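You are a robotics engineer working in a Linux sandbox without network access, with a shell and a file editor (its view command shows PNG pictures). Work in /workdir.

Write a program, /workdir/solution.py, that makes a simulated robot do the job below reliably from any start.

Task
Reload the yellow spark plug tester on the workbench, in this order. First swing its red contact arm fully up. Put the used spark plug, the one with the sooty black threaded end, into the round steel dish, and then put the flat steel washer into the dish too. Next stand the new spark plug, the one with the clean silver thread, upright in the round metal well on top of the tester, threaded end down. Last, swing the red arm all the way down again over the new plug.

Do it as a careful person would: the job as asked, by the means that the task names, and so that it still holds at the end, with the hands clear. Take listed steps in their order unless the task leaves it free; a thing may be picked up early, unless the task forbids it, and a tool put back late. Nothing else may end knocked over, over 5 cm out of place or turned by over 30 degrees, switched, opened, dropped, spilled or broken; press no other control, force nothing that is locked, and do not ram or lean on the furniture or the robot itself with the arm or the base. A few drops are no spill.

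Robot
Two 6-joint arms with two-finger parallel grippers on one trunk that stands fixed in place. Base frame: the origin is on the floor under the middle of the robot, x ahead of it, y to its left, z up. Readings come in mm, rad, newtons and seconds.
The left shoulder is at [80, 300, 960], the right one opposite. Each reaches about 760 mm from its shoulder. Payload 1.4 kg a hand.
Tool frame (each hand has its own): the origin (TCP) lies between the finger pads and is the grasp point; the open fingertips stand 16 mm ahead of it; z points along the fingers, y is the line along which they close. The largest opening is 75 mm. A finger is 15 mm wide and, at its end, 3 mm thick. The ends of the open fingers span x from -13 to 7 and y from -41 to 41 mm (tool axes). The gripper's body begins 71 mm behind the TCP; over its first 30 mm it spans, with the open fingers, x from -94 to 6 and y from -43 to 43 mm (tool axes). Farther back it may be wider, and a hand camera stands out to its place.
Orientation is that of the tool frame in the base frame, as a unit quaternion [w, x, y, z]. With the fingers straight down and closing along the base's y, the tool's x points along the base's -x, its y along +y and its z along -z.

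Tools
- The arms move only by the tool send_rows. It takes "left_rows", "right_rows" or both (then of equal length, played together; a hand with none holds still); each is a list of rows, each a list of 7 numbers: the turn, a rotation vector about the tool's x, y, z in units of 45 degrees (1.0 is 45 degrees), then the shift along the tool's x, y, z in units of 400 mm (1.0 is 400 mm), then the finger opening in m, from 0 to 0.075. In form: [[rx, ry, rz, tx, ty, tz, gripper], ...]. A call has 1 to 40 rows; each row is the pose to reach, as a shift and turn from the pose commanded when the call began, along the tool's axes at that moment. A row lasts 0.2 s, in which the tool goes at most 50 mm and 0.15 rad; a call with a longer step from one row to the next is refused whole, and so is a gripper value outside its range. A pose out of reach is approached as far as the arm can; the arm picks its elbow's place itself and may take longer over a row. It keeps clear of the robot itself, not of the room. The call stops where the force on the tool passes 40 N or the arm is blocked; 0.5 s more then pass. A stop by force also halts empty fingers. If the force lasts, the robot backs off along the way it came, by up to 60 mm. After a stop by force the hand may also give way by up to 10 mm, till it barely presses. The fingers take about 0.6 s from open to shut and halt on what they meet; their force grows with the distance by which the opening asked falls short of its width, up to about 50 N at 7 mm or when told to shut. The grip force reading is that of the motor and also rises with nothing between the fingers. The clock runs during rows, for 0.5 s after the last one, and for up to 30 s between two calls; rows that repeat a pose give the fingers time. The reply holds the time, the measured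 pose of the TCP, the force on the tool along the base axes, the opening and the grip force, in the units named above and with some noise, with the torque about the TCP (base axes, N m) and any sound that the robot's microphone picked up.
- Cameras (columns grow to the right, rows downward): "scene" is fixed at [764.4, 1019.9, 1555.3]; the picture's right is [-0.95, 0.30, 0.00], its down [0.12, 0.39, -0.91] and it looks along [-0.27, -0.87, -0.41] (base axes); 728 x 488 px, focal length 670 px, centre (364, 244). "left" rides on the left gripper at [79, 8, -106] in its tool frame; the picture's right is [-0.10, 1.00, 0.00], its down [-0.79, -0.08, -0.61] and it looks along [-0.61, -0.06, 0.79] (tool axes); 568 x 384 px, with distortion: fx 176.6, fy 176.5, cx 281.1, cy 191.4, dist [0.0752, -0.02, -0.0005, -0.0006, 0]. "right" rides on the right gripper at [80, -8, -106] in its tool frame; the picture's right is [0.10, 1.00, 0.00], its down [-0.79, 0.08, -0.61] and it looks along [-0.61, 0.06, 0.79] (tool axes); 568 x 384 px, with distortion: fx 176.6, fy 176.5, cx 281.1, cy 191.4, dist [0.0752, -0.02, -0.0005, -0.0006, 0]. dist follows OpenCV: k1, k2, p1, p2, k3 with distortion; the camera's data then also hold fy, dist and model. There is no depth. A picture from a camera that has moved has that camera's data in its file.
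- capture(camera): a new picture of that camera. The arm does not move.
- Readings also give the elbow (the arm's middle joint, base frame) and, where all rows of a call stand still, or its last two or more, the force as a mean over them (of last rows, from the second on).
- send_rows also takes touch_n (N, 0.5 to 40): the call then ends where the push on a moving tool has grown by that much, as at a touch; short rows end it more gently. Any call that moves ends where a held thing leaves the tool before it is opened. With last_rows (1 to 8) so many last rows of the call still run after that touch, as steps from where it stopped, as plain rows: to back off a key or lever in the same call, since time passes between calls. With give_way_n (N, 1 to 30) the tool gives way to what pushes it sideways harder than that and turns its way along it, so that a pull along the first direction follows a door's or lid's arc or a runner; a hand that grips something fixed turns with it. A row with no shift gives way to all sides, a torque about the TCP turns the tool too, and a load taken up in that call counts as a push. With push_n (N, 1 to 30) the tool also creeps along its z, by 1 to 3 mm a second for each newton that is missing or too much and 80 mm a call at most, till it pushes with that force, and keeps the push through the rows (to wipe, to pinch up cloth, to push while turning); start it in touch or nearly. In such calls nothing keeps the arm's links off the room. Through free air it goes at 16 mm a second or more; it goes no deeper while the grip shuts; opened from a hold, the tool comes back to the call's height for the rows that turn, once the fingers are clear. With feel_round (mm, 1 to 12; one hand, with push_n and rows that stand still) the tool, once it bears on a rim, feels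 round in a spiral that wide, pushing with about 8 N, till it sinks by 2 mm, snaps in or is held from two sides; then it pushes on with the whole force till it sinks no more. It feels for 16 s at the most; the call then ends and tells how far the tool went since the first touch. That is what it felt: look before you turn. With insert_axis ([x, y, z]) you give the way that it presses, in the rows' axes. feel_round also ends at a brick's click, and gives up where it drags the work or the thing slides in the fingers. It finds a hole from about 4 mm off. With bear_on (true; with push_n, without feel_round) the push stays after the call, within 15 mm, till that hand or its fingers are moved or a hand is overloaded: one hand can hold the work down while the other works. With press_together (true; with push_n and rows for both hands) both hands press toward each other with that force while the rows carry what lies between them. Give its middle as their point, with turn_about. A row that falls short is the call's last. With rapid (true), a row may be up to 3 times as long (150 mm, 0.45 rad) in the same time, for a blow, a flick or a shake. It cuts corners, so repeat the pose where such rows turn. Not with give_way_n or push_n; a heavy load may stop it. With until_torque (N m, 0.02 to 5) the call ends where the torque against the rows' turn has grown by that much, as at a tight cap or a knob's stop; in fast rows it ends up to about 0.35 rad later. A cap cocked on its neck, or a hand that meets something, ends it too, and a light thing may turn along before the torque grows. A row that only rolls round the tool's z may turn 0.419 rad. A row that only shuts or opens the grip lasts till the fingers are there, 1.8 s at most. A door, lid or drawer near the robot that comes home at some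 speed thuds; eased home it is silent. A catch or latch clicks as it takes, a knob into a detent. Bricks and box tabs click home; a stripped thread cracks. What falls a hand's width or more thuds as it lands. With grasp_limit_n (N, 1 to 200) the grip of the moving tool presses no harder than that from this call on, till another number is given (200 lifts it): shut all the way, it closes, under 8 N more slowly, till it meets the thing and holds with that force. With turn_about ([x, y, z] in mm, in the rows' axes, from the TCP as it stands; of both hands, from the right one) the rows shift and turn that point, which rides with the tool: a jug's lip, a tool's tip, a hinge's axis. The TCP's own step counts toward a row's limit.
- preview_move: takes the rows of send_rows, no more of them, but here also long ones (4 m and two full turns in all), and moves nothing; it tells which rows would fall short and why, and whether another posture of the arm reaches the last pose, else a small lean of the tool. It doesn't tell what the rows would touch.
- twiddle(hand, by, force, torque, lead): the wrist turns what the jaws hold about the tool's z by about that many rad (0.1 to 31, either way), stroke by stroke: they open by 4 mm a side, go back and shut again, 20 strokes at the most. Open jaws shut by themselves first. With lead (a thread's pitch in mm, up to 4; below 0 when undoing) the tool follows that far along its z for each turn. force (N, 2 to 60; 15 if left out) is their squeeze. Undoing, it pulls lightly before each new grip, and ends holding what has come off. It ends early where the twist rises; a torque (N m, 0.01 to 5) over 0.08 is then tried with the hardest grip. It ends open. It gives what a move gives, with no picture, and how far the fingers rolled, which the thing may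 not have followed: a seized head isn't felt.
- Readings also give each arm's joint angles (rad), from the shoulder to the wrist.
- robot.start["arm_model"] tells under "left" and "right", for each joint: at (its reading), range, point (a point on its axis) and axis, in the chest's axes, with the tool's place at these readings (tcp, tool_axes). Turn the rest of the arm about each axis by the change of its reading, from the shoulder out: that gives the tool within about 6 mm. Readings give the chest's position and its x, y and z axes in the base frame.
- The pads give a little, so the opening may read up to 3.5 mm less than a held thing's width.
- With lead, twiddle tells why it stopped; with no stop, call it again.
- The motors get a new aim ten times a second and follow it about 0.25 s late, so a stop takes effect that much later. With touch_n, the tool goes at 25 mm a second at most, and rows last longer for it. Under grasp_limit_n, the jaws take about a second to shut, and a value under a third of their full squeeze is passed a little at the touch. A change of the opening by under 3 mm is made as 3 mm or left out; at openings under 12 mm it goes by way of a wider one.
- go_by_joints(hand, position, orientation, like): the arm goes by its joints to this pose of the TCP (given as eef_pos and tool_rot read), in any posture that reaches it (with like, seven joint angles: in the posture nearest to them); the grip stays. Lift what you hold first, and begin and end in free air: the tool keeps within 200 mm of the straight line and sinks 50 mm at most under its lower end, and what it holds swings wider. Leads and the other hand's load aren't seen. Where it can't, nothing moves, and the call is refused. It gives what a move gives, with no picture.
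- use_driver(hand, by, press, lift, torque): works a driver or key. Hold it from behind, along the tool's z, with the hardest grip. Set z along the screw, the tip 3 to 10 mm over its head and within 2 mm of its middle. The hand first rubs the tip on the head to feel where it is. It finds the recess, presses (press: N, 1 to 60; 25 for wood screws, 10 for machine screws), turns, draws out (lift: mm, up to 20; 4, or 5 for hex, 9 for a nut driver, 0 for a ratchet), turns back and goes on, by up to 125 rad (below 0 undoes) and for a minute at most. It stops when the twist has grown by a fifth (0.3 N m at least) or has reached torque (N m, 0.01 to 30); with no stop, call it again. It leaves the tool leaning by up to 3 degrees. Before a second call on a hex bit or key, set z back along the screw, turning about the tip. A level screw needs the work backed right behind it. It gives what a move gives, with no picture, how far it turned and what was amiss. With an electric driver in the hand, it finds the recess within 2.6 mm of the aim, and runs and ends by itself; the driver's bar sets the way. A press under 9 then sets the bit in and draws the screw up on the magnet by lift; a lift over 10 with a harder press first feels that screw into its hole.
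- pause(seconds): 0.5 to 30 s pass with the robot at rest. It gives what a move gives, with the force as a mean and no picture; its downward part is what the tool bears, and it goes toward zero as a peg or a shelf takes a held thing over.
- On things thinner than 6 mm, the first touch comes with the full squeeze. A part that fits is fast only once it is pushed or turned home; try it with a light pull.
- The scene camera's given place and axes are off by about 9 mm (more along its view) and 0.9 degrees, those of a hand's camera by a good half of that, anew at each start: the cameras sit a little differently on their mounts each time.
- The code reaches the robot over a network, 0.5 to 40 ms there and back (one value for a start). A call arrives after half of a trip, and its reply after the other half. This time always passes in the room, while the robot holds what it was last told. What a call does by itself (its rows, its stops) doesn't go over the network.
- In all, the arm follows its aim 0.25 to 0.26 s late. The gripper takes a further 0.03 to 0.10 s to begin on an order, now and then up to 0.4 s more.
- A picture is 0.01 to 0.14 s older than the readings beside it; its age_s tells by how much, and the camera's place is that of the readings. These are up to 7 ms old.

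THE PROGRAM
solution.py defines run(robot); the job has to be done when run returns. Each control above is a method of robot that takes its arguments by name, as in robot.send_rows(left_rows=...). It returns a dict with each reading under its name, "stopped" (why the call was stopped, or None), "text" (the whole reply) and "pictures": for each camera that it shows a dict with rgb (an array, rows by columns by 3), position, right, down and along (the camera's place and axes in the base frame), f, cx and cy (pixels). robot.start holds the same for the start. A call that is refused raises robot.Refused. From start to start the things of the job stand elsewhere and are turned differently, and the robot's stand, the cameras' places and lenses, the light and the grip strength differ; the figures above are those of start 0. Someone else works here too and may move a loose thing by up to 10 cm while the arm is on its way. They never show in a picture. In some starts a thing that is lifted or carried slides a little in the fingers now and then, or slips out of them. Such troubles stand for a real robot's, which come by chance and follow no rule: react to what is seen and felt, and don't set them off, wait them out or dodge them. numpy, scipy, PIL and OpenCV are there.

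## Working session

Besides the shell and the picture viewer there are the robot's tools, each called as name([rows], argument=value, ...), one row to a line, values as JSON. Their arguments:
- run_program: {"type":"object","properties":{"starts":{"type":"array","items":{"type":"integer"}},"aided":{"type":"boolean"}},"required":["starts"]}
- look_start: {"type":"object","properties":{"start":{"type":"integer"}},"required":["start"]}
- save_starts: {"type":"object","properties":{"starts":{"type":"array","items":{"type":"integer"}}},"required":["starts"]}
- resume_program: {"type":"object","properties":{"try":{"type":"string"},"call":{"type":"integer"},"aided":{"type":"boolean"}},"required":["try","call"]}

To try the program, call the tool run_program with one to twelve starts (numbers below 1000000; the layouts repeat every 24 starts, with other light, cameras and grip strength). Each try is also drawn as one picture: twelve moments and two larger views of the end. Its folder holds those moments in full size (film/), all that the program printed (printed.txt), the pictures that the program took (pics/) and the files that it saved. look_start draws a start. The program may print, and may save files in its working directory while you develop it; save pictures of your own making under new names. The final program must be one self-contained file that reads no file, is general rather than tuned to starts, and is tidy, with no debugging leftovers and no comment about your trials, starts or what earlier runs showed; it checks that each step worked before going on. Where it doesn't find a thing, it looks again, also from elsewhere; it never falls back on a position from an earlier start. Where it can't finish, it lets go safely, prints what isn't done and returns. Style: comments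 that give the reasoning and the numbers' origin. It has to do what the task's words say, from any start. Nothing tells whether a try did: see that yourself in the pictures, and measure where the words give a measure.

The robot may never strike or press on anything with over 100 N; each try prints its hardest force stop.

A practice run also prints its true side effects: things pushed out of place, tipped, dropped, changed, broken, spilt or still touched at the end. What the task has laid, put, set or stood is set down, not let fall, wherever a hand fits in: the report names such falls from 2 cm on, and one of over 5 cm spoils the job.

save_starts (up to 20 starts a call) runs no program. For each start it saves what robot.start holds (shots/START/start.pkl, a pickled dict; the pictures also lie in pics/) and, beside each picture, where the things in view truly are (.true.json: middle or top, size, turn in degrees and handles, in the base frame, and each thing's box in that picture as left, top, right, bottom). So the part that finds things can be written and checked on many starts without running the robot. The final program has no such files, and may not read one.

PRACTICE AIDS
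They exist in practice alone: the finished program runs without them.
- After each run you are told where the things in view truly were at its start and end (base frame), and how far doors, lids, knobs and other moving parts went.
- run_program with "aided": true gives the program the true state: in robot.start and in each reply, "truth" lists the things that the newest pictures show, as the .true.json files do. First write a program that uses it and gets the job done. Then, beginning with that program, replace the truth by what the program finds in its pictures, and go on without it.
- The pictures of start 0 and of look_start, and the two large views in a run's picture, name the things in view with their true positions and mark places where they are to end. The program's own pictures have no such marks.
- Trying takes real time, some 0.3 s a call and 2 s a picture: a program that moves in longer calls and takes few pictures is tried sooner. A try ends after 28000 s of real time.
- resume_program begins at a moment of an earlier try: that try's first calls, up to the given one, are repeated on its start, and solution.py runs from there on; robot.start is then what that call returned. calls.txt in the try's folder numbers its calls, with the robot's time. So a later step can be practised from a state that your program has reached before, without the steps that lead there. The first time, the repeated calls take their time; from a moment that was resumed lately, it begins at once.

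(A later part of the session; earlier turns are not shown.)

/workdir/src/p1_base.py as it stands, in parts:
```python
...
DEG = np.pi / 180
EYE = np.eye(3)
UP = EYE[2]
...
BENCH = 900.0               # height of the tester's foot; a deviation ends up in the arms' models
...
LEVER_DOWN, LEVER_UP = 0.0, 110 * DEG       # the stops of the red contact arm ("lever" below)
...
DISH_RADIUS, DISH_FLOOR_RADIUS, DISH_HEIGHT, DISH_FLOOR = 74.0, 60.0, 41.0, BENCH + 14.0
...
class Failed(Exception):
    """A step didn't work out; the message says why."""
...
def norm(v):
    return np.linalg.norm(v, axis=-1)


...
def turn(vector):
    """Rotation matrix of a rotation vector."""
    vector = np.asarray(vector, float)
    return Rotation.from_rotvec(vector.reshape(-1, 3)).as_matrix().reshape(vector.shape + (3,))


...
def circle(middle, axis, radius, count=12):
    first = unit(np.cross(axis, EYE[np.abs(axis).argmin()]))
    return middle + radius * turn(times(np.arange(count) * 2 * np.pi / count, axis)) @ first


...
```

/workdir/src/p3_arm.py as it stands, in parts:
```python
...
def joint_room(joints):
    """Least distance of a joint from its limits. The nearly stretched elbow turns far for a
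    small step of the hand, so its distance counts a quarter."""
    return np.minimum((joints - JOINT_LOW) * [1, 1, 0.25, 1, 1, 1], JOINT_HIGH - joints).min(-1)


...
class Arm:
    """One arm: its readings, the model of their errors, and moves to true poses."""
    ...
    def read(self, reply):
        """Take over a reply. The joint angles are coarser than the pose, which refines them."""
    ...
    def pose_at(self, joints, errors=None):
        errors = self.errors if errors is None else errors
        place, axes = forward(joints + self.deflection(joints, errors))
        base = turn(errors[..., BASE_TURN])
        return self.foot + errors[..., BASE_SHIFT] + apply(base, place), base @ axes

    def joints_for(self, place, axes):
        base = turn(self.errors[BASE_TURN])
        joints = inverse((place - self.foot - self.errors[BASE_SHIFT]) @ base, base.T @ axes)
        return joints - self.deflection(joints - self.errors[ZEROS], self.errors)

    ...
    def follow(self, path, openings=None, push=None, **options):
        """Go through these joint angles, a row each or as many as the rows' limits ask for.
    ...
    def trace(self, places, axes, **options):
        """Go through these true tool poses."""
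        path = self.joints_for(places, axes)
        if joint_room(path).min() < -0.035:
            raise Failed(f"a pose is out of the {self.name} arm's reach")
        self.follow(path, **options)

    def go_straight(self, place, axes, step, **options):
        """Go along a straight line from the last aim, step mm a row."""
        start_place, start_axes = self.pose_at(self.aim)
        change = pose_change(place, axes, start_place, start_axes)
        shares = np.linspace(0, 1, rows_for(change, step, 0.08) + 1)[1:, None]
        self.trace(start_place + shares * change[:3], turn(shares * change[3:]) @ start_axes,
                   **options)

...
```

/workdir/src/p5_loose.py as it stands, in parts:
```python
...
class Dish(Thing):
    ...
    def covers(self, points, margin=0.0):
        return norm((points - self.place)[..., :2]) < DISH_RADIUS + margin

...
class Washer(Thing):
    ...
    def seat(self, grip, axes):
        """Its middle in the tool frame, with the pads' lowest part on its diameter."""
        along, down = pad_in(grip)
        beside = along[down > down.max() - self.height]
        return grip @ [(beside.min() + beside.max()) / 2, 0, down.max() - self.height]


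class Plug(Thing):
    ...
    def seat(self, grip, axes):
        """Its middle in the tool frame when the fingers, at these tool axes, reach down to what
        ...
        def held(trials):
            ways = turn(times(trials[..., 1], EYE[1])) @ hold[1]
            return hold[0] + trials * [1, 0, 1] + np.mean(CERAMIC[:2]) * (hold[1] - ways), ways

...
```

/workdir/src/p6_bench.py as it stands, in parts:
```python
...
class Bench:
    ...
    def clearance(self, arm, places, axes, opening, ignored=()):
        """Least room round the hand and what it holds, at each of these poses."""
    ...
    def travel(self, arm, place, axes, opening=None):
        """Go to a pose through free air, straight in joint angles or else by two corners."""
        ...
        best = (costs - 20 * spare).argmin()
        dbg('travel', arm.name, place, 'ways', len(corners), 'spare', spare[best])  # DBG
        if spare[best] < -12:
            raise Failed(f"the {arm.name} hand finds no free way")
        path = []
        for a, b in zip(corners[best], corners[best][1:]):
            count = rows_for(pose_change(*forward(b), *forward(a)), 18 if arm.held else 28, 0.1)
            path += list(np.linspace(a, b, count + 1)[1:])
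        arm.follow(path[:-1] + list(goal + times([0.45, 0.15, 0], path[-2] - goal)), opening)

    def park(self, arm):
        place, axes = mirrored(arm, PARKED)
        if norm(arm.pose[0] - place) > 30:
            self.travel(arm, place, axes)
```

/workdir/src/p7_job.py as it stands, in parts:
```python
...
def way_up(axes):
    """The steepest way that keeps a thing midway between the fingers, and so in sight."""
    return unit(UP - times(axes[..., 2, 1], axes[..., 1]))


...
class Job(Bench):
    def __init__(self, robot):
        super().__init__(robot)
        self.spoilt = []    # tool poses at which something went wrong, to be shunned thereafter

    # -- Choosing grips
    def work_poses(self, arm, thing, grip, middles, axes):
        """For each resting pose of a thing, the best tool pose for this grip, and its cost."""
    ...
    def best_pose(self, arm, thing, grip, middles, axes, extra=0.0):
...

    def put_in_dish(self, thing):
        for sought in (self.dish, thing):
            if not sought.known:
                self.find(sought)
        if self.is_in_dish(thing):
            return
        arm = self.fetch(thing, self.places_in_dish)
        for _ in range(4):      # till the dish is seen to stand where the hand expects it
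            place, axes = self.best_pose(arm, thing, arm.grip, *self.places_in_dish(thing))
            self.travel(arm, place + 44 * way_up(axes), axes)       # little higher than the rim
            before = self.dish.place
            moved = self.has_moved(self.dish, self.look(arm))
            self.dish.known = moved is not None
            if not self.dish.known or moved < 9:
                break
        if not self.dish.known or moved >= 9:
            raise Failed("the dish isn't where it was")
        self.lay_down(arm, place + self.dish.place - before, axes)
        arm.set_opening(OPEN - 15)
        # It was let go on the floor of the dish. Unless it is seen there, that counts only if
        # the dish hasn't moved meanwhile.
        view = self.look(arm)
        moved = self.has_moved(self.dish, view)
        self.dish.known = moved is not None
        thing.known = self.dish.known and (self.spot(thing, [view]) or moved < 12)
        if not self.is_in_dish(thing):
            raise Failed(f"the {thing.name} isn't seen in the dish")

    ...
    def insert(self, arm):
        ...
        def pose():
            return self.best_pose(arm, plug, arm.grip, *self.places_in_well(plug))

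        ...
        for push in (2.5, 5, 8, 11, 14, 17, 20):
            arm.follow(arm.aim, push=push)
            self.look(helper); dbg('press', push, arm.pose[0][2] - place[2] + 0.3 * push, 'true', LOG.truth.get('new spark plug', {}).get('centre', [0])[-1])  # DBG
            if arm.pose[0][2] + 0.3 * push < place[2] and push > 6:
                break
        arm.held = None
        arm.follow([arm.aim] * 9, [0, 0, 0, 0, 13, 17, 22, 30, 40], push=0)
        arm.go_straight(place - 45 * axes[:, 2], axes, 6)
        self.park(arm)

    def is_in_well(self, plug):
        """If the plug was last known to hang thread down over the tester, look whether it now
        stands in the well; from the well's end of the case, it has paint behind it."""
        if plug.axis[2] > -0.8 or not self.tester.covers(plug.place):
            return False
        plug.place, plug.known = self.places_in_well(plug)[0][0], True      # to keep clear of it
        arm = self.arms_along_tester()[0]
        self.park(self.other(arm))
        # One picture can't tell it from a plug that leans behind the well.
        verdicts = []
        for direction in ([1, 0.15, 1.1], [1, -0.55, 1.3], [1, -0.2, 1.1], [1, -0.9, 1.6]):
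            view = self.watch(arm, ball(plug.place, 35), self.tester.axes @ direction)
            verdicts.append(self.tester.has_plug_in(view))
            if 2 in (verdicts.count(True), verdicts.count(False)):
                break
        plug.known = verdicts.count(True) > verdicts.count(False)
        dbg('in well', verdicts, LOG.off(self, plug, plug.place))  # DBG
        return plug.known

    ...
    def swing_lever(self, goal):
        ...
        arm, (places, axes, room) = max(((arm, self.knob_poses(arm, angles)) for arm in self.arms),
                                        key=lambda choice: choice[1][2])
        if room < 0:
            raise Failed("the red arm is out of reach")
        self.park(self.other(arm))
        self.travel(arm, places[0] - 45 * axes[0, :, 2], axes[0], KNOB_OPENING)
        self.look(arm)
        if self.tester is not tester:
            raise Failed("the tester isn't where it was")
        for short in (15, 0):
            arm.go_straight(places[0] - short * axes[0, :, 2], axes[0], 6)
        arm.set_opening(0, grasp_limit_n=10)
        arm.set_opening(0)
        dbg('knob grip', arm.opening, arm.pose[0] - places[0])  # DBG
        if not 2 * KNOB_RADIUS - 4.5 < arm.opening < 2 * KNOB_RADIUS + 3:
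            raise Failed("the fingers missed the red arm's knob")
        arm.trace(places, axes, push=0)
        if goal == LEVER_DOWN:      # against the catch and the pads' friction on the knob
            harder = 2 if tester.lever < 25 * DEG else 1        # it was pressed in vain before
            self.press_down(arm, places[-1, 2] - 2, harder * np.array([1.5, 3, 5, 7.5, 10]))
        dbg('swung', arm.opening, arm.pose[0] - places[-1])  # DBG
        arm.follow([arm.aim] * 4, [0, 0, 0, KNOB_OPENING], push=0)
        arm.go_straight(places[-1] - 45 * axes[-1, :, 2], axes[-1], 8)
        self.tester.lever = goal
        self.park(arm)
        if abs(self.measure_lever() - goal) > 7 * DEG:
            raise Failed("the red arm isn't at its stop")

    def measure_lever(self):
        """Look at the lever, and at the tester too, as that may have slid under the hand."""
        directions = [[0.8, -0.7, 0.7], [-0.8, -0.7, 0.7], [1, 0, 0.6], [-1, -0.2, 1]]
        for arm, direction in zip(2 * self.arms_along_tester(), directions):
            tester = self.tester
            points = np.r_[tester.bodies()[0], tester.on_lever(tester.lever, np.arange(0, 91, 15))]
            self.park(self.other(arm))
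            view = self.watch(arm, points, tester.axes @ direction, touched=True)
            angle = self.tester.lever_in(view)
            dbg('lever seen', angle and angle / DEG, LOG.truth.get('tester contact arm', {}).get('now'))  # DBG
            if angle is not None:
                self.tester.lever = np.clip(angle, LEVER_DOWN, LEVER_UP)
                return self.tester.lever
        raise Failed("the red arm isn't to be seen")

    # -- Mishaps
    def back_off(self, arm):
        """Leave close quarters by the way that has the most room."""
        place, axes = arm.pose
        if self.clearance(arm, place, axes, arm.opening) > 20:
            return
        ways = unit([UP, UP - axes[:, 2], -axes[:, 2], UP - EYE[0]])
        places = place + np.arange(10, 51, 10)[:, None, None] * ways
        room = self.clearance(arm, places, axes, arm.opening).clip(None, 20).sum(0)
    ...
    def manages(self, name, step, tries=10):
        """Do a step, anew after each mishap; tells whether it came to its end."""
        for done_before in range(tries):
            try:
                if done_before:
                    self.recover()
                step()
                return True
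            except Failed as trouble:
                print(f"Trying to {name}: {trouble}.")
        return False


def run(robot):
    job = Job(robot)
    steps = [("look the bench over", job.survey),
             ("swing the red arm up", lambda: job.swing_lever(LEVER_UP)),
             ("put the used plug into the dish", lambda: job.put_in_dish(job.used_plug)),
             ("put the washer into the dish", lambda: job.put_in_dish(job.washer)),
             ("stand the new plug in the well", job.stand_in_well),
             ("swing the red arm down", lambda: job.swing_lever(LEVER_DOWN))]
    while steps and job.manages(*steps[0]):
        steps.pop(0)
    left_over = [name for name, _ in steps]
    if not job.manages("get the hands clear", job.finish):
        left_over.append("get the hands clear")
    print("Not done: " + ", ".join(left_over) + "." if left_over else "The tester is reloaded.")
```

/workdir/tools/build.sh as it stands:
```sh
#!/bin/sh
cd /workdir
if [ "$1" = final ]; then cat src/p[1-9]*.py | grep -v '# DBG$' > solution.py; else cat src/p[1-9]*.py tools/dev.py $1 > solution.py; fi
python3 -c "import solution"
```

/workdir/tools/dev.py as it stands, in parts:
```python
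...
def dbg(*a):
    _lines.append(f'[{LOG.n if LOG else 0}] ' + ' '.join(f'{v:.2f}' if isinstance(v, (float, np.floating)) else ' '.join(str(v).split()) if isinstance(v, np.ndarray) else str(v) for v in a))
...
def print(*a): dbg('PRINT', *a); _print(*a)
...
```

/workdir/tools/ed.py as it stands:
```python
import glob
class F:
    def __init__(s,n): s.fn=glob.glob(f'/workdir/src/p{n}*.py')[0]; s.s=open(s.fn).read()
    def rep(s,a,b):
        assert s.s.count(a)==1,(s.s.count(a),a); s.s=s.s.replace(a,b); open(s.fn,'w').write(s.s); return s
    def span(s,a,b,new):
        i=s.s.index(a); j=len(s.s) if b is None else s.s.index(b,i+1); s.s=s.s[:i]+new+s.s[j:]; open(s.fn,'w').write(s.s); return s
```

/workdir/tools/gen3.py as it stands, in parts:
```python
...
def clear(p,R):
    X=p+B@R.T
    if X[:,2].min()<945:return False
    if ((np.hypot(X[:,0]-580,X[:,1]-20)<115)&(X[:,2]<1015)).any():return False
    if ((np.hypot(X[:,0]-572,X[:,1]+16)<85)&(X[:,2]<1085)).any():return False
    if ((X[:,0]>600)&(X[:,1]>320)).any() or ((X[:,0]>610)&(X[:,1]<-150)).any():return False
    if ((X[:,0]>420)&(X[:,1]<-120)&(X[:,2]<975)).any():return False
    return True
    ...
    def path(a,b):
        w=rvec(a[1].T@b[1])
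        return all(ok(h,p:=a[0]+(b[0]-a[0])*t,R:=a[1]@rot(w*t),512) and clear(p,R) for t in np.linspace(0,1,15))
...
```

```bash
cd /workdir && cat > /tmp/e.py <<'E'
exec(open('/workdir/tools/ed.py').read())
f=F(7)
f.rep("([1, 0.15, 1.1], [1, -0.55, 1.3], [1, -0.2, 1.1], [1, -0.9, 1.6])","([1, -0.65, 1.15], [1, -0.15, 0.95], [1, 0.55, 0.95], [1, -0.9, 1.6])")
f.rep("""        self.spoilt = []    # tool poses at which something went wrong, to be shunned thereafter
""","""        self.spoilt = []    # tool poses at which something went wrong, to be shunned thereafter
        self.lever_touched = False      # since it was last seen
""")
f.rep("""            raise Failed("the tester isn't where it was")
        for short in (15, 0):""","""            raise Failed("the tester isn't where it was")
        self.lever_touched = True
        for short in (15, 0):""")
f.rep("""        arm.trace(places, axes, push=0)
        if goal == LEVER_DOWN:      # against the catch and the pads' friction on the knob
            harder = 2 if tester.lever < 25 * DEG else 1        # it was pressed in vain before
""","""        try:
            arm.trace(places, axes, push=0)
        finally:    # if the hand was stopped on the way, so was the lever
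            tester.lever = angles[norm(places - arm.pose[0]).argmin()]
        if goal == LEVER_DOWN:      # against the catch and the pads' friction on the knob
            harder = 2 if angles[0] < 25 * DEG else 1       # it was pressed in vain before
""")
f.rep("""        self.tester.lever = goal
        self.park(arm)
        if abs(self.measure_lever() - goal) > 7 * DEG:
            raise Failed("the red arm isn't at its stop")
""","""        self.park(arm)
""")
f.rep("""                self.tester.lever = np.clip(angle, LEVER_DOWN, LEVER_UP)
                return self.tester.lever
        raise Failed("the red arm isn't to be seen")
""","""                self.tester.lever, self.lever_touched = np.clip(angle, LEVER_DOWN, LEVER_UP), False
                return
        raise Failed("the red arm isn't to be seen")

    def set_lever(self, goal):
        if self.lever_touched:
            self.measure_lever()
        self.swing_lever(goal)
        self.measure_lever()
        if abs(self.tester.lever - goal) > 7 * DEG:
            raise Failed("the red arm isn't at its stop")
""")
f.rep("job.swing_lever(LEVER_UP)","job.set_lever(LEVER_UP)").rep("job.swing_lever(LEVER_DOWN)","job.set_lever(LEVER_DOWN)")
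f.rep("""            except Failed as trouble:
                print(f"Trying to {name}: {trouble}.")
""","""            except Exception as trouble:    # the hands are to be freed after the unforeseen too
                print(f"Trying to {name}: {trouble}.")
                if not isinstance(trouble, Failed): import traceback; print('CRASH', traceback.format_exc())  # DBG
""")
E
python3 /tmp/e.py; grep -h "lever seen" runs/02[0-4]*/dbg.txt | awk '{printf "%s/%s ", $4, $5}'
cat > tools/faultR.py <<'E'
# dev fault: the plug hangs by SW degrees more than the program thinks; one put_back; one stop of the swing
_take = Job.take; _cnt = {}
def _ftake(self, arm, thing, grip):
    k = _cnt[thing.name] = _cnt.get(thing.name, 0) + 1
    if k == 1 and isinstance(thing, Plug):
        place, axes = self.best_pose(arm, thing, grip, thing.place, thing.axis)
        best = None
        for g, _ in thing.grips:
            hang = -(axes @ g[:, 0])[2]
            if g[1, 1] == grip[1, 1] and self.work_poses(arm, thing, g, thing.place[None], thing.axis[None])[0][0] < 30 and (best is None or hang > best[0]): best = hang, g
        _take(self, arm, thing, best[1])
        dbg('PRINT fault hang', np.arcsin(best[0]) / DEG)
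        arm.grip, arm.hold = grip, (thing.seat(grip, axes), grip[:, 0])
    else: _take(self, arm, thing, grip)
Job.take = _ftake
_mh = Job.measure_hold
def _fmh(self, arm):
    k = _cnt['mh'] = _cnt.get('mh', 0) + 1
    if k == 2: raise Failed('fault: hold')
    _mh(self, arm)
Job.measure_hold = _fmh
_trace = Arm.trace
def _ftrace(self, places, axes, **o):
    if np.shape(places) == (38, 3):
        k = _cnt['sw'] = _cnt.get('sw', 0) + 1
        if k in (1, 3):
            _trace(self, places[:19], axes[:19], **o); raise Failed('fault: swing')
    _trace(self, places, axes, **o)
Arm.trace = _ftrace
_r2 = run
def run(robot): _cnt.clear(); _r2(robot)
E
sh tools/build.sh tools/faultR.py
```

```text
113.65/110.00 -2.05/-2.10 111.17/110.00 -1.68/-2.10 110.48/110.00 -3.36/-4.00 112.12/110.00 -1.49/-2.20 109.51/110.00 -2.68/-1.90 111.12/110.00 -1.61/-2.00 110.27/110.00 -1.82/-2.10 
```

run_program(starts=[20,21], aided=true)

```text
start 20: the program ran to its end; ended at 479 s after 216 calls; force stops 0; side effects: none; picture: runs/025_start20/film.png
truly, at the start (base frame, mm): tester contact arm middle [571.0, -65.0, 1035.0], turned to -4.0 degrees (shut 0.0, open 110.0); sooty spark plug middle [571.0, -10.0, 970.0], turned -180.0 degrees; parts dish middle [534.0, -239.0, 921.0], turned 168.0 degrees; washer middle [470.0, -80.0, 901.0], turned 12.0 degrees; new spark plug middle [596.0, 150.0, 910.0], turned 90.0 degrees; tester well top [571.0, -65.0, 959.0], turned 150.0 degrees; cleaner start key middle [634.0, 345.0, 944.0], slid to -0.0 (shut 0.0, open 2.0); ultrasonic cleaner middle [723.0, 400.0, 975.0], turned -90.0 degrees; sanding block middle [540.0, 620.0, 915.0], turned -100.0 degrees; test key middle [598.0, 0.0, 960.0], slid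 to -0.0 (shut 0.0, open 2.0); cleaner lid middle [719.0, 400.0, 1054.0], turned to -0.0 degrees (shut 0.0, open 105.0); spark plug tester middle [580.0, -30.0, 968.0], turned -120.0 degrees; bench grinder switch middle [685.0, -410.0, 928.0], turned to -7.0 degrees (shut -7.0, open 7.0); right workbench drawer middle [647.0, -79.0, 778.0], slid to 0.0 (shut 0.0, open 415.0)
truly, at the end (base frame, mm): tester contact arm middle [571.0, -66.0, 1036.0], turned to -2.0 degrees (shut 0.0, open 110.0); sooty spark plug middle [520.0, -265.0, 924.0], turned 106.0 degrees; parts dish middle [534.0, -239.0, 921.0], turned 168.0 degrees; new spark plug middle [571.0, -66.0, 994.0], turned 86.0 degrees; tester well top [572.0, -66.0, 959.0], turned 150.0 degrees; cleaner start key middle [634.0, 345.0, 944.0], slid to -0.0 (shut 0.0, open 2.0); bench grinder switch middle [685.0, -410.0, 928.0], turned to -7.0 degrees (shut -7.0, open 7.0); cleaner lid middle [719.0, 400.0, 1054.0], turned to -0.0 degrees (shut 0.0, open 105.0); spark plug tester middle [580.0, -31.0, 968.0], turned -120.0 degrees; ultrasonic cleaner middle [723.0, 400.0, 975.0], turned -90.0 degrees; test key middle [598.0, 0.0, 960.0], slid to -0.0 (shut 0.0, open 2.0); bench grinder wheels middle [760.0, -410.0, 1025.0], turned to 0.0 degrees (shut 0.0, open 180.0)
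truly, parts that move: tester contact arm turns from 0 (shut) to 110 (open) degrees: -4 at the start, -4 to 110 on the way, -2 at the end; cleaner start key slides from 0 (shut) to 2 (open) mm: -0 at the start, -0 to -0 on the way, -0 at the end; test key slides from 0 (shut) to 2 (open) mm: -0 at the start, -0 to -0 on the way, -0 at the end; cleaner lid turns from 0 (shut) to 105 (open) degrees: -0 at the start, -0 to -0 on the way, -0 at the end; bench grinder switch turns from -7 (shut) to 7 (open) degrees: -7 at the start, -7 to -7 on the way, -7 at the end; right workbench drawer slides from 0 (shut) to 415 (open) mm: 0 at the start, 0 to 0 on the way, 0 at the end; bench grinder wheels turns from 0 (shut) to 180 (open) degrees: 0 at the start, 0 to 0 on the way, 0 at the end
Trying to swing the red arm up: fault: swing.
Trying to put the used plug into the dish: the used plug isn't where it was.
Trying to put the used plug into the dish: the used plug isn't where it was.
Trying to stand the new plug in the well: fault: hold.
Trying to swing the red arm down: fault: swing.
The tester is reloaded.

start 21: the program ran to its end; ended at 659 s after 285 calls; force stops 0; side effects: washer was let fall 4 cm into its place; picture: runs/025_start21/film.png
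truly, at the start (base frame, mm): tester contact arm middle [571.0, 35.0, 1035.0], turned to -4.0 degrees (shut 0.0, open 110.0); sooty spark plug middle [571.0, 90.0, 970.0], turned -180.0 degrees; parts dish middle [567.0, -224.0, 921.0], turned 20.0 degrees; washer middle [460.0, -71.0, 901.0], turned 164.0 degrees; new spark plug middle [596.0, 250.0, 910.0], turned 90.0 degrees; tester well top [571.0, 35.0, 959.0], turned 150.0 degrees; cleaner start key middle [634.0, 445.0, 944.0], slid to -0.0 (shut 0.0, open 2.0); test key middle [598.0, 100.0, 960.0], slid to -0.0 (shut 0.0, open 2.0); spark plug tester middle [580.0, 70.0, 968.0], turned -120.0 degrees; bench grinder wheels middle [760.0, -310.0, 1025.0], turned to 0.0 degrees (shut 0.0, open 180.0); ultrasonic cleaner middle [723.0, 500.0, 975.0], turned -90.0 degrees; right workbench drawer middle [647.0, 21.0, 778.0], slid to 0.0 (shut 0.0, open 415.0); cleaner lid middle [719.0, 500.0, 1054.0], turned to -0.0 degrees (shut 0.0, open 105.0); oil measuring cup middle [800.0, 130.0, 943.0], turned 180.0 degrees
truly, at the end (base frame, mm): tester contact arm middle [571.0, 34.0, 1036.0], turned to -2.2 degrees (shut 0.0, open 110.0); sooty spark plug middle [555.0, -250.0, 924.0], turned -50.0 degrees; parts dish middle [567.0, -224.0, 921.0], turned 21.0 degrees; new spark plug middle [572.0, 34.0, 993.0], turned 77.0 degrees; tester well top [572.0, 34.0, 959.0], turned 150.0 degrees; cleaner start key middle [634.0, 445.0, 944.0], slid to -0.0 (shut 0.0, open 2.0); test key middle [597.0, 100.0, 960.0], slid to -0.0 (shut 0.0, open 2.0); spark plug tester middle [580.0, 69.0, 968.0], turned -120.0 degrees; bench grinder switch middle [685.0, -310.0, 928.0], turned to -7.0 degrees (shut -7.0, open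 7.0); cleaner lid middle [719.0, 500.0, 1054.0], turned to -0.0 degrees (shut 0.0, open 105.0); ultrasonic cleaner middle [723.0, 500.0, 975.0], turned -90.0 degrees
truly, parts that move: tester contact arm turns from 0 (shut) to 110 (open) degrees: -4 at the start, -4 to 110 on the way, -2.2 at the end; cleaner start key slides from 0 (shut) to 2 (open) mm: -0 at the start, -0 to -0 on the way, -0 at the end; test key slides from 0 (shut) to 2 (open) mm: -0 at the start, -0 to -0 on the way, -0 at the end; bench grinder wheels turns from 0 (shut) to 180 (open) degrees: 0 at the start, 0 to 0 on the way, 0 at the end; right workbench drawer slides from 0 (shut) to 415 (open) mm: 0 at the start, 0 to 0 on the way, 0 at the end; cleaner lid turns from 0 (shut) to 105 (open) degrees: -0 at the start, -0 to -0 on the way, -0 at the end; bench grinder switch turns from -7 (shut) to 7 (open) degrees: -7 at the start, -7 to -7 on the way, -7 at the end
Trying to swing the red arm up: fault: swing.
Trying to put the used plug into the dish: the used plug slipped out of the fingers.
Trying to put the used plug into the dish: the fingers didn't come down beside the used plug.
Trying to put the used plug into the dish: the used plug isn't where it was.
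Trying to put the washer into the dish: the right arm stopped in row 18 (right hand): the held thing left the tool; the commanded pose is now the measured one.
Trying to put the washer into the dish: the washer slipped out of the fingers.
Trying to stand the new plug in the well: fault: hold.
Trying to swing the red arm down: fault: swing.
Trying to swing the red arm down: the left arm stopped in row 4 (left hand): the arm was blocked; the commanded pose is now the measured one.
Trying to swing the red arm down: the left arm stopped in row 4 (left hand): the held thing left the tool; the commanded pose is now the measured one.
The tester is reloaded.
```

```bash
cd /workdir && grep -hE "PRINT|roll|let go|SOUND|in well|closed|^\[[0-9]+\] (take|hold|knob|swung|lever)" runs/025_start20/dbg.txt | cut -c1-150; echo; grep -hE "PRINT|roll|let go|SOUND|in well|closed|^\[[0-9]+\] (take|hold|knob|swung|lever)" runs/025_start21/dbg.txt | cut -c1-150
```

```text
[20] lever [-0.7 -1.7 0.9 -0.8 -4. -4.4 -3.8]
[20] knob left 65.00 80.00 0.09
[20] knob right 70.00 80.00 0.10
[26] knob grip 13.70 [ 0.8 0.1 -1.9]
[27] SOUND heard: thud
[27] PRINT Trying to swing the red arm up: fault: swing.
[28] SOUND heard: thud
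[31] lever seen -3.17 -4.00
[31] knob left 65.00 80.00 0.09
[31] knob right 70.00 80.00 0.10
[37] knob grip 13.70 [ 1.4 -0.7 3. ]
[38] swung 13.70 [-0.4 1.5 9.4]
[43] lever seen 111.30 110.00
[43] take used plug right grip 0.00 1.00
[45] PRINT Trying to put the used plug into the dish: the used plug isn't where it was.
[45] take used plug right grip 35.00 1.00
[47] PRINT Trying to put the used plug into the dish: the used plug isn't where it was.
[47] take used plug right grip 25.00 1.00
[57] closed 11.80 seat [8.5 0. 7.8] seen [ 8.1 -0.4 8.3] tip 0.04
[67] let go at 6.48
[71] take washer right grip 20.00 1.00
[81] closed 22.40 seat [ 4.5 0. 15.6] seen [ 2.1 -1.3 16. ] tip -0.43
[89] let go at 0.21
[94] take new plug left grip 30.00 1.00
[104] closed 11.80 seat [9.4 0. 6.7] seen [ 8.8 -1.7 11.6] tip 2.60
[105] PRINT fault hang 4.83
[113] let go at 6.27
[117] take new plug left grip -10.00 1.00
[127] closed 11.50 seat [5.9 0. 8.1] seen [ 5.7 -5.5 10.3] tip 1.50
[133] hold [ 1.6 -2.8 1.3] 0.46 off [-0.9  1.1  1.3] (tilt 1) tilt 2.89
[134] PRINT Trying to stand the new plug in the well: fault: hold.
[144] let go at 1.37
[148] take new plug left grip -10.00 1.00
[159] closed 11.80 seat [5.9 0. 8.1] seen [7.8 5.6 9.6] tip 0.57
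[165] hold [0.9 0.5 1.7] 0.42 off [-0.5  1.   0.2] (tilt 0) tilt 0.03
[168] hold [-0.7 1.1 -0.1] 0.39 off [0.4 0.6 0.4] (tilt 0) tilt 1.21
[188] in well [None, np.True_, np.True_] [ 0.2 -0.3 -0.5] (tilt 2)
[188] knob left 65.00 80.00 0.10
[188] knob right 70.00 80.00 0.10
[194] knob grip 13.70 [ 0.8 -0.4 -1.7]
[195] PRINT Trying to swing the red arm down: fault: swing.
[196] SOUND heard: thud
[199] lever seen -1.41 -1.80
[199] knob left 65.00 65.00 0.23
[199] knob right 70.00 70.00 0.12
[206] knob grip 13.70 [-0.1 0. -0.2]
[210] swung 13.70 [-1.7 -0.4 -5.3]
[215] lever seen -2.70 -2.00
[216] PRINT The tester is reloaded.

[20] lever [-0.8 -7. -3.1 -2.2 -2.9 -3.8 -4.2 -4.1]
[20] knob left 65.00 70.00 0.14
[20] knob right 65.00 65.00 -0.04
[26] knob grip 13.60 [ 1.8 -0.4 2.3]
[27] SOUND heard: thud
[27] PRINT Trying to swing the red arm up: fault: swing.
[28] SOUND heard: thud
[32] lever seen -3.11 -4.00
[32] knob left 65.00 70.00 0.14
[32] knob right 65.00 65.00 -0.04
[39] knob grip 13.60 [-0.4 1.4 -1.3]
[40] swung 13.90 [-1.6 1.8 2.2]
[45] lever seen 111.58 110.00
[45] take used plug right grip 25.00 1.00
[56] closed 10.80 seat [8.6 0. 9.2] seen [9.7 1.9 5.2] tip -0.80
[57] PRINT Trying to put the used plug into the dish: the used plug slipped out of the fingers.
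[63] take used plug right grip 35.00 1.00
[71] PRINT Trying to put the used plug into the dish: the fingers didn't come down beside the used plug.
[73] take used plug left grip -5.00 1.00
[75] PRINT Trying to put the used plug into the dish: the used plug isn't where it was.
[84] take used plug right grip 25.00 1.00
[94] closed 10.80 seat [8.5 0. 9.1] seen [9.2 1.4 6.9] tip -0.19
[104] let go at 5.94
[108] take washer right grip 20.00 1.00
[119] closed 22.30 seat [ 4.5 0. 15.6] seen [ 2.9 2.3 15.9] tip -0.20
[121] PRINT Trying to put the washer into the dish: the right arm stopped in row 18 (right hand): the held thing left the tool; the commanded pose is 
[122] PRINT Trying to put the washer into the dish: the washer slipped out of the fingers.
[126] take new plug left grip 30.00 1.00
[136] closed 11.50 seat [9.1 0. 5. ] seen [ 7.2 -1.4 6.2] tip -0.30
[137] PRINT fault hang 5.00
[145] let go at 3.74
[149] take new plug left grip -10.00 1.00
[159] closed 11.50 seat [5.9 0. 8.1] seen [5.3 4.6 8.5] tip -0.03
[165] hold [-2.5 -2.9 -0.3] 0.45 off [0.1 0.3 1. ] (tilt 0) tilt 2.91
[166] PRINT Trying to stand the new plug in the well: fault: hold.
[176] let go at 0.30
[180] take new plug left grip -10.00 1.00
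[190] closed 11.50 seat [5.9 0. 8.1] seen [8.8 3.7 8.7] tip -0.36
[196] hold [0.6 0.2 0.5] 0.42 off [ 0.2 -0.1  1.3] (tilt 1) tilt 0.38
[199] hold [0. 1.1 0.2] 0.44 off [ 0.7 -0.2  1.3] (tilt 1) tilt 1.48
[221] in well [np.True_, np.True_] [-0.2 -0.5 -0.5] (tilt 1)
[221] knob left 65.00 70.00 0.14
[221] knob right 65.00 65.00 -0.04
[228] knob grip 13.90 [ 2.2 -1.6 -2.1]
[229] PRINT Trying to swing the red arm down: fault: swing.
[230] SOUND heard: thud, thud
[234] lever seen -0.97 -1.90
[234] knob left 65.00 65.00 0.31
[234] knob right 65.00 65.00 -0.04
[241] knob grip 13.60 [ 0.4 -0.2 -0. ]
[246] PRINT Trying to swing the red arm down: the left arm stopped in row 4 (left hand): the arm was blocked; the commanded pose is now the measured o
[251] lever seen -2.07 -2.10
[251] knob left 65.00 65.00 0.31
[251] knob right 65.00 65.00 -0.04
[258] knob grip 13.60 [ 0.2 -0.8 0.7]
[263] PRINT Trying to swing the red arm down: the left arm stopped in row 4 (left hand): the held thing left the tool; the commanded pose is now the m
[268] lever seen -2.38 -2.20
[268] knob left 65.00 65.00 0.31
[268] knob right 65.00 65.00 -0.04
[275] knob grip 13.60 [ 0.5 0.4 -1. ]
[279] swung 13.60 [-0.3 2.1 -5.4]
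[284] lever seen -2.03 -2.20
[285] PRINT The tester is reloaded.
```

```bash
cd /workdir && grep -h "lever seen" runs/0[12]*/dbg.txt | awk '$4!="None" && $5!="None"{d=$4-$5; if($5>50) u=u" "sprintf("%.0f",d); else l=l" "sprintf("%.0f",d)} END{print "up:",u; print "down:",l}'; grep -h "lever seen" runs/0[12]*/dbg.txt | awk '$5>-1.5 && $5<109.5' | head
cat > /tmp/e.py <<'E'
exec(open('/workdir/tools/ed.py').read())
f=F(7)
f.span("    def set_lever(self, goal):","    # -- Mishaps",'''    def lever_is_at(self, stop):
        if self.lever_touched:
            self.measure_lever()
        return abs(self.tester.lever - stop) < 5 * DEG      # a picture tells it to 2 or 3 degrees

    def set_lever(self, stop):
        if not self.lever_is_at(stop):
            self.swing_lever(stop)
            if not self.lever_is_at(stop):
                raise Failed("the red arm isn't at its stop")

''')
f.rep('''    def put_in_dish(self, thing):
''','''    def carry_over_dish(self, arm, place, axes):
        """Bring the held thing above this pose in the dish. It comes in level and just clears
        the rim, so that it has only a short way to fall should it slip."""
        place = place + (DISH_HEIGHT + BENCH - DISH_FLOOR + 16) * np.r_[way_up(axes)[:2], 1]
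        if not self.dish.covers(arm.held.place):
            gates = circle(self.dish.place, UP, DISH_RADIUS + 15, 24) - axes @ arm.hold[0]
            gates[:, 2] = place[2]
            gates = gates[(joint_room(arm.joints_for(gates, axes)) > 0.02)
                          & (self.clearance(arm, gates, axes, arm.opening) > 12)]
            if len(gates):
                self.travel(arm, gates[norm(gates - arm.pose[0]).argmin()], axes)
        self.travel(arm, place, axes)

    def put_in_dish(self, thing):
''')
f.rep('''            self.travel(arm, place + 44 * way_up(axes), axes)       # little higher than the rim
''','''            self.carry_over_dish(arm, place, axes)
''')
F(6).rep('''        arm.follow(path[:-1] + list(''','''        if arm.held and self.dish.known: _p, _a = arm.pose_at(np.array(path)); _p = _p + _a @ arm.hold[0]; dbg('  fall', (_p[self.dish.covers(_p), 2] - DISH_FLOOR - arm.held.height).max(initial=0), 'top', _p[:, 2].max())  # DBG
        arm.follow(path[:-1] + list(''')
E
python3 /tmp/e.py
cat > tools/faultR.py <<'E'
# dev fault: the plug hangs by 50 degrees more than the program thinks at put_back
_cnt = {}
_mh = Job.measure_hold
def _fmh(self, arm):
    k = _cnt['mh'] = _cnt.get('mh', 0) + 1
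    if k == 1:
        t = turn(50 * DEG * arm.grip[1, 1] * EYE[1]); mid = arm.hold[0] - 7.5 * arm.hold[1]
        arm.grip = t @ arm.grip; arm.hold = mid + 7.5 * t @ arm.hold[1], t @ arm.hold[1]
        raise Failed('fault: hold')
    _mh(self, arm)
Job.measure_hold = _fmh
_r2 = run
def run(robot): _cnt.clear(); _r2(robot)
E
sh tools/build.sh tools/faultR.py
```

```text
up:  5 2 3 5 1 -1 1 -0 0 -2 -11 -1 4 1 6 1 0 2 4 1 0 2 -0 1 0 1 2
down:  1 1 0 -0 1 1 1 0 1 0 1 -0 -0 0 0 0 1 1 -1 0 0 1 0 -1 1 1 0 -0 0
```

run_program(starts=[22,17], aided=true)

```text
start 22: the program ran to its end; ended at 490 s after 238 calls; force stops 0; side effects: none; picture: runs/026_start22/film.png
truly, at the start (base frame, mm): tester contact arm middle [571.0, -15.0, 1035.0], turned to -4.0 degrees (shut 0.0, open 110.0); sooty spark plug middle [571.0, 40.0, 970.0], turned -180.0 degrees; parts dish middle [515.0, -303.0, 921.0], turned 175.0 degrees; washer middle [467.0, -85.0, 901.0], turned 97.0 degrees; new spark plug middle [596.0, 200.0, 910.0], turned 90.0 degrees; tester well top [571.0, -15.0, 959.0], turned 150.0 degrees; cleaner start key middle [634.0, 395.0, 944.0], slid to -0.0 (shut 0.0, open 2.0); test key middle [598.0, 50.0, 960.0], slid to -0.0 (shut 0.0, open 2.0); spark plug tester middle [580.0, 20.0, 968.0], turned -120.0 degrees; ultrasonic cleaner middle [723.0, 450.0, 975.0], turned -90.0 degrees; cleaner lid middle [719.0, 450.0, 1054.0], turned to -0.0 degrees (shut 0.0, open 105.0); right workbench drawer middle [647.0, -29.0, 778.0], slid to 0.0 (shut 0.0, open 415.0)
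truly, at the end (base frame, mm): tester contact arm middle [574.0, -18.0, 1036.0], turned to -2.0 degrees (shut 0.0, open 110.0); sooty spark plug middle [497.0, -331.0, 924.0], turned 96.0 degrees; parts dish middle [515.0, -303.0, 921.0], turned 175.0 degrees; washer middle [478.0, -288.0, 915.0], turned 28.0 degrees; new spark plug middle [575.0, -18.0, 994.0], turned 98.0 degrees; tester well top [574.0, -18.0, 959.0], turned 152.0 degrees; cleaner start key middle [634.0, 395.0, 944.0], slid to -0.0 (shut 0.0, open 2.0); bench grinder switch middle [685.0, -360.0, 928.0], turned to -7.0 degrees (shut -7.0, open 7.0); cleaner lid middle [719.0, 450.0, 1054.0], turned to -0.0 degrees (shut 0.0, open 105.0); test key middle [599.0, 48.0, 960.0], slid to -0.0 (shut 0.0, open 2.0); ultrasonic cleaner middle [723.0, 450.0, 975.0], turned -90.0 degrees; spark plug tester middle [582.0, 18.0, 968.0], turned -118.0 degrees
truly, parts that move: tester contact arm turns from 0 (shut) to 110 (open) degrees: -4 at the start, -4 to 110 on the way, -2 at the end; cleaner start key slides from 0 (shut) to 2 (open) mm: -0 at the start, -0 to -0 on the way, -0 at the end; test key slides from 0 (shut) to 2 (open) mm: -0 at the start, -0 to -0 on the way, -0 at the end; cleaner lid turns from 0 (shut) to 105 (open) degrees: -0 at the start, -0 to -0 on the way, -0 at the end; right workbench drawer slides from 0 (shut) to 415 (open) mm: 0 at the start, 0 to 0 on the way, 0 at the end; bench grinder switch turns from -7 (shut) to 7 (open) degrees: -7 at the start, -7 to -7 on the way, -7 at the end; bench grinder wheels turns from 0 (shut) to 180 (open) degrees: 0 at the start, 0 to 0 on the way, 0 at the end
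Trying to stand the new plug in the well: fault: hold.
Trying to stand the new plug in the well: the new plug isn't properly in the fingers.
Trying to stand the new plug in the well: the new plug isn't where it was.
The tester is reloaded.

start 17: the program ran to its end; ended at 420 s after 193 calls; force stops 0; side effects: none; picture: runs/026_start17/film.png
truly, at the start (base frame, mm): tester contact arm middle [571.0, -15.0, 1035.0], turned to -4.0 degrees (shut 0.0, open 110.0); sooty spark plug middle [571.0, 40.0, 970.0], turned -180.0 degrees; parts dish middle [542.0, -214.0, 921.0], turned 82.0 degrees; washer middle [553.0, -102.0, 901.0], turned -110.0 degrees; new spark plug middle [596.0, 200.0, 910.0], turned 90.0 degrees; tester well top [571.0, -15.0, 959.0], turned 150.0 degrees; cleaner start key middle [634.0, 395.0, 944.0], slid to -0.0 (shut 0.0, open 2.0); test key middle [598.0, 50.0, 960.0], slid to -0.0 (shut 0.0, open 2.0); spark plug tester middle [580.0, 20.0, 968.0], turned -120.0 degrees; ultrasonic cleaner middle [723.0, 450.0, 975.0], turned -90.0 degrees; bench grinder switch middle [685.0, -360.0, 928.0], turned to -7.0 degrees (shut -7.0, open 7.0); cleaner lid middle [719.0, 450.0, 1054.0], turned to -0.0 degrees (shut 0.0, open 105.0); sanding block middle [540.0, 670.0, 915.0], turned -100.0 degrees; right workbench drawer middle [647.0, -29.0, 778.0], slid to 0.0 (shut 0.0, open 415.0)
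truly, at the end (base frame, mm): tester contact arm middle [572.0, -16.0, 1036.0], turned to -2.0 degrees (shut 0.0, open 110.0); sooty spark plug middle [527.0, -243.0, 924.0], turned 95.0 degrees; parts dish middle [542.0, -214.0, 921.0], turned 82.0 degrees; washer middle [514.0, -204.0, 915.0], turned -118.0 degrees; new spark plug middle [572.0, -16.0, 994.0], turned 78.0 degrees; tester well top [572.0, -16.0, 959.0], turned 150.0 degrees; cleaner start key middle [634.0, 395.0, 944.0], slid to -0.0 (shut 0.0, open 2.0); bench grinder switch middle [685.0, -360.0, 928.0], turned to -7.0 degrees (shut -7.0, open 7.0); test key middle [598.0, 50.0, 960.0], slid to -0.0 (shut 0.0, open 2.0); spark plug tester middle [581.0, 20.0, 968.0], turned -120.0 degrees; cleaner lid middle [719.0, 450.0, 1054.0], turned to -0.0 degrees (shut 0.0, open 105.0); bench grinder wheels middle [760.0, -360.0, 1025.0], turned to 0.0 degrees (shut 0.0, open 180.0); ultrasonic cleaner middle [723.0, 450.0, 975.0], turned -90.0 degrees
truly, parts that move: tester contact arm turns from 0 (shut) to 110 (open) degrees: -4 at the start, -4 to 110 on the way, -2 at the end; cleaner start key slides from 0 (shut) to 2 (open) mm: -0 at the start, -0 to -0 on the way, -0 at the end; test key slides from 0 (shut) to 2 (open) mm: -0 at the start, -0 to -0 on the way, -0 at the end; bench grinder switch turns from -7 (shut) to 7 (open) degrees: -7 at the start, -7 to -7 on the way, -7 at the end; cleaner lid turns from 0 (shut) to 105 (open) degrees: -0 at the start, -0 to -0 on the way, -0 at the end; right workbench drawer slides from 0 (shut) to 415 (open) mm: 0 at the start, 0 to 0 on the way, 0 at the end; bench grinder wheels turns from 0 (shut) to 180 (open) degrees: 0 at the start, 0 to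 0 on the way, 0 at the end
Trying to stand the new plug in the well: the new plug isn't where it was.
Trying to stand the new plug in the well: fault: hold.
The tester is reloaded.
```

```bash
cd /workdir && for s in 22 17; do grep -hE "  fall" runs/026_start$s/dbg.txt | head -4 | tr '\n' ';'; echo; sed -n '/fault: hold/,$p' runs/026_start$s/dbg.txt | grep -E "PRINT|roll|let go|SOUND|in well|closed|spot| down |circle|find_t|^\[[0-9]+\] (take|hold|swung|lever)"  | cut -c1-130 | head -42; echo; done; grep -h -B8 "lever seen 9" runs/0*/dbg.txt | cut -c1-120; grep -l "lever seen 9" runs/0*/dbg.txt
```

```text
[43]   fall 0.00 top 1048.71;[44]   fall 69.28 top 996.85;[69]   fall 0.00 top 958.40;[70]   fall 43.53 top 958.93;
[118] PRINT Trying to stand the new plug in the well: fault: hold.
[127]   down 0.70 19.41 17.06 [ 4. -6.2]
[128]   down 1.40 17.06 16.78 [ 4.2 -5.9]
[129]   down 2.20 16.78 16.24 [ 4.5 -5.6]
[130]   down 3.00 16.24 15.79 [ 4.4 -6.4]
[130] roll 15.79
[134]   down 1.50 9.27 7.67 [1.6 1.3]
[135]   down 3 7.67 7.17 [1.5 1.3]
[136]   down 4.50 7.17 4.98 [1.9 1. ]
[136] let go at 4.98
[140]   spot new plug 1.22 [523. 137. 910.5] off [1.2 1.4 0.5] (tilt 90)
[140] take new plug left grip -10.00 1.00
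[142]   spot new plug 1.16 [523. 136.8 910.5] off [1.2 1.1 0.5] (tilt 90)
[148]   down 0.70 2.54 0.04 [ 1. -0.6]
[149]   down 1.40 0.04 -0.06 [ 0.9 -0.7]
[150]   spot new plug 1.13 [521.8 137.9 910.5] off [-0.   2.2  0.5] (tilt 90)
[152] PRINT Trying to stand the new plug in the well: the new plug isn't properly in the fingers.
[154] take new plug left grip 15.00 1.00
[156]   spot new plug 1.18 [537. 152.2 910.5] off [-1.6  0.9  0.5] (tilt 90)
[156] PRINT Trying to stand the new plug in the well: the new plug isn't where it was.
[156] take new plug left grip 40.00 1.00
[158]   spot new plug 0.84 [537.2 153.4 910.5] off [-1.3  2.1  0.5] (tilt 90)
[158]   spot new plug 0.83 [537.6 153.6 910.5] off [-0.9  2.3  0.5] (tilt 90)
[162]   down 0.70 2.19 -0.04 [0.5 0.5]
[163]   down 1.40 -0.04 -0.34 [0.7 0.7]
[164]   spot new plug 0.00 None off 
[164]   spot new plug 0.00 None off 
[166] closed 11.50 seat [10.8 0. -1. ] seen [ 9.9 -1.6 -1.3] tip -0.76
[172]   down 0.70 1.10 -0.41 [-0.2 -0.3]
[173]   down 1.40 -0.41 -0.59 [-0.3 -0.6]
[173] let go at -0.59
[177]   spot new plug 0.67 [505.4 148.8 910.5] off [2.6 8.6 0.5] (tilt 90)
[177]   spot new plug 0.60 [501.4 137.3 910.5] off [-1.4 -2.9  0.5] (tilt 90)
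[179]   spot new plug 1.31 [501.7 140. 910.5] off [-1.2 -0.3  0.5] (tilt 90)
[179] take new plug left grip -10.00 1.00
[181]   spot new plug 0.78 [502.9 137. 910.5] off [ 0.1 -3.2  0.5] (tilt 90)
[181]   spot new plug 1.25 [501.8 139.7 910.5] off [-1.1 -0.5  0.5] (tilt 90)
[185]   down 0.70 3.20 0.72 [ 1.4 -0.6]
[186]   down 1.40 0.72 -0.15 [ 1.3 -0.6]
[187]   down 2.20 -0.15 -0.23 [ 1.5 -0.5]
[188]   spot new plug 1.08 [501.1 138.9 910.5] off [-1.7 -1.3  0.5] (tilt 90)
[190] closed 11.50 seat [5.9 0. 8.1] seen [ 6.1 -4.4 8.4] tip -0.20

[43]   fall 0.00 top 1063.70;[44]   fall 61.14 top 985.64;[67]   fall 0.00 top 992.77;[68]   fall 45.03 top 960.43;
[117] PRINT Trying to stand the new plug in the well: fault: hold.
[124]   down 0.70 16.49 16.08 [ 1.9 -6.2]
[125]   down 1.40 16.08 15.46 [ 1.9 -6.6]
[126]   down 2.20 15.46 15.24 [ 1.9 -6.4]
[127]   down 3.00 15.24 14.77 [ 1.9 -6.6]
[127] roll 14.77
[131]   down 1.50 10.80 10.68 [-0.8 3.5]
[132]   down 3 10.68 10.03 [-0.9 3.6]
[133]   down 4.50 10.03 8.24 [-0.7 2.6]
[133] let go at 8.24
[137]   spot new plug 1.40 [479.3 136.3 910.5] off [-0.9  0.9  0.5] (tilt 90)
[137] take new plug left grip -10.00 1.00
[139]   spot new plug 1.29 [479.1 136.5 910.5] off [-1.   1.1  0.5] (tilt 90)
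[143]   down 0.70 1.07 0.90 [-0. -0.4]
[144]   down 1.40 0.90 0.78 [-0.1 -0.4]
[145]   spot new plug 1.23 [479.2 136.8 910.5] off [-1.   1.4  0.5] (tilt 90)
[147] closed 11.30 seat [5.7 0. 9.1] seen [ 6.2 2.2 11.2] tip 1.33
[153] hold [-0.2 2.1 2.5] 0.39 off [ 0.8 -0.   1.7] (tilt 1) tilt 2.06
[156] hold [ 0.6 -0.2 -0.7] 0.39 off [0.2 0.1 0.4] (tilt 1) tilt 0.32
[158] circle 2.50 [0.4 0.1 7.2]
[159] circle 4 [-0.1 -0.7 2.9]
[159] circle 5.50 [-0.1 -0.7 2.9]
[174] in well [np.True_, np.True_] [ 0.2  0.7 -0.5] (tilt 2)
[183]   down 1.50 23.72 12.33 [ 0.5 -0.5]
[184] SOUND heard: thud
[184]   down 3.00 12.33 3.51 [-1.9 1.3]
[185]   down 5.00 3.51 0.36 [-2. 1.9]
[186]   down 7.50 0.36 -0.71 [-2.8 1.5]
[187]   down 10.00 -0.71 -1.78 [-3.2 1.6]
[187] swung 13.70 [-3.2 1.6 -3.8]
[192] find_tester [575.4 28.3 900. ] 238.82 0.58
[192] lever seen -2.28 -2.00
[193] PRINT The tester is reloaded.

[32] find_tester [576. 31.4 900. ] 241.57 2.02
[32]   sight right n 96 0.63 chi 1.83 [-0.1 0.1 -1.5]
[32] lever seen None 110.00
[32] travel right [ 320. -330. 1060.] ways 1 spare 24.26
[33] watch left d 190.92 way [-0.9 0.2 0.5] unseen 0
[33] travel left [ 530.1 5.5 1046.6] ways 1 spare 22.87
[35] find_tester [578.6 30.8 900. ] 241.58 2.69
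[35]   sight left n 115 0.73 chi 0.93 [ 0.1 -0.1 0.1]
[35] lever seen 99.27 110.00
runs/018_start8/dbg.txt
```

```bash
cd /workdir && cat > /tmp/e.py <<'E'
exec(open('/workdir/tools/ed.py').read())
f=F(7)
f.span("    def carry_over_dish(","    def put_in_dish(",'''    def carry_over_dish(self, arm, place, axes):
        """Bring the held thing above this pose in the dish. Where there is room, it comes in
        level, 16 mm over the rim, so that it has only a short way to fall should it slip."""
        place = place + (self.dish.place[2] + 16 - DISH_FLOOR) * np.r_[way_up(axes)[:2], 1]
        gates = circle(self.dish.place, UP, DISH_RADIUS + 15, 24) - axes @ arm.hold[0]
        gates[:, 2] = place[2]
        ways = np.linspace(gates, place, 12)
        gates = gates[(joint_room(arm.joints_for(ways, axes)).min(0) > 0.01)
                      & (self.clearance(arm, ways, axes, arm.opening).min(0) > 8)]
        if len(gates) and not self.dish.covers(arm.held.place):
            self.travel(arm, gates[norm(gates - arm.pose[0]).argmin()], axes)
            arm.go_straight(place, axes, 12)
        else:
            self.travel(arm, place, axes)

''')
E
python3 /tmp/e.py; sh tools/build.sh
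```

```text
(no output)
```

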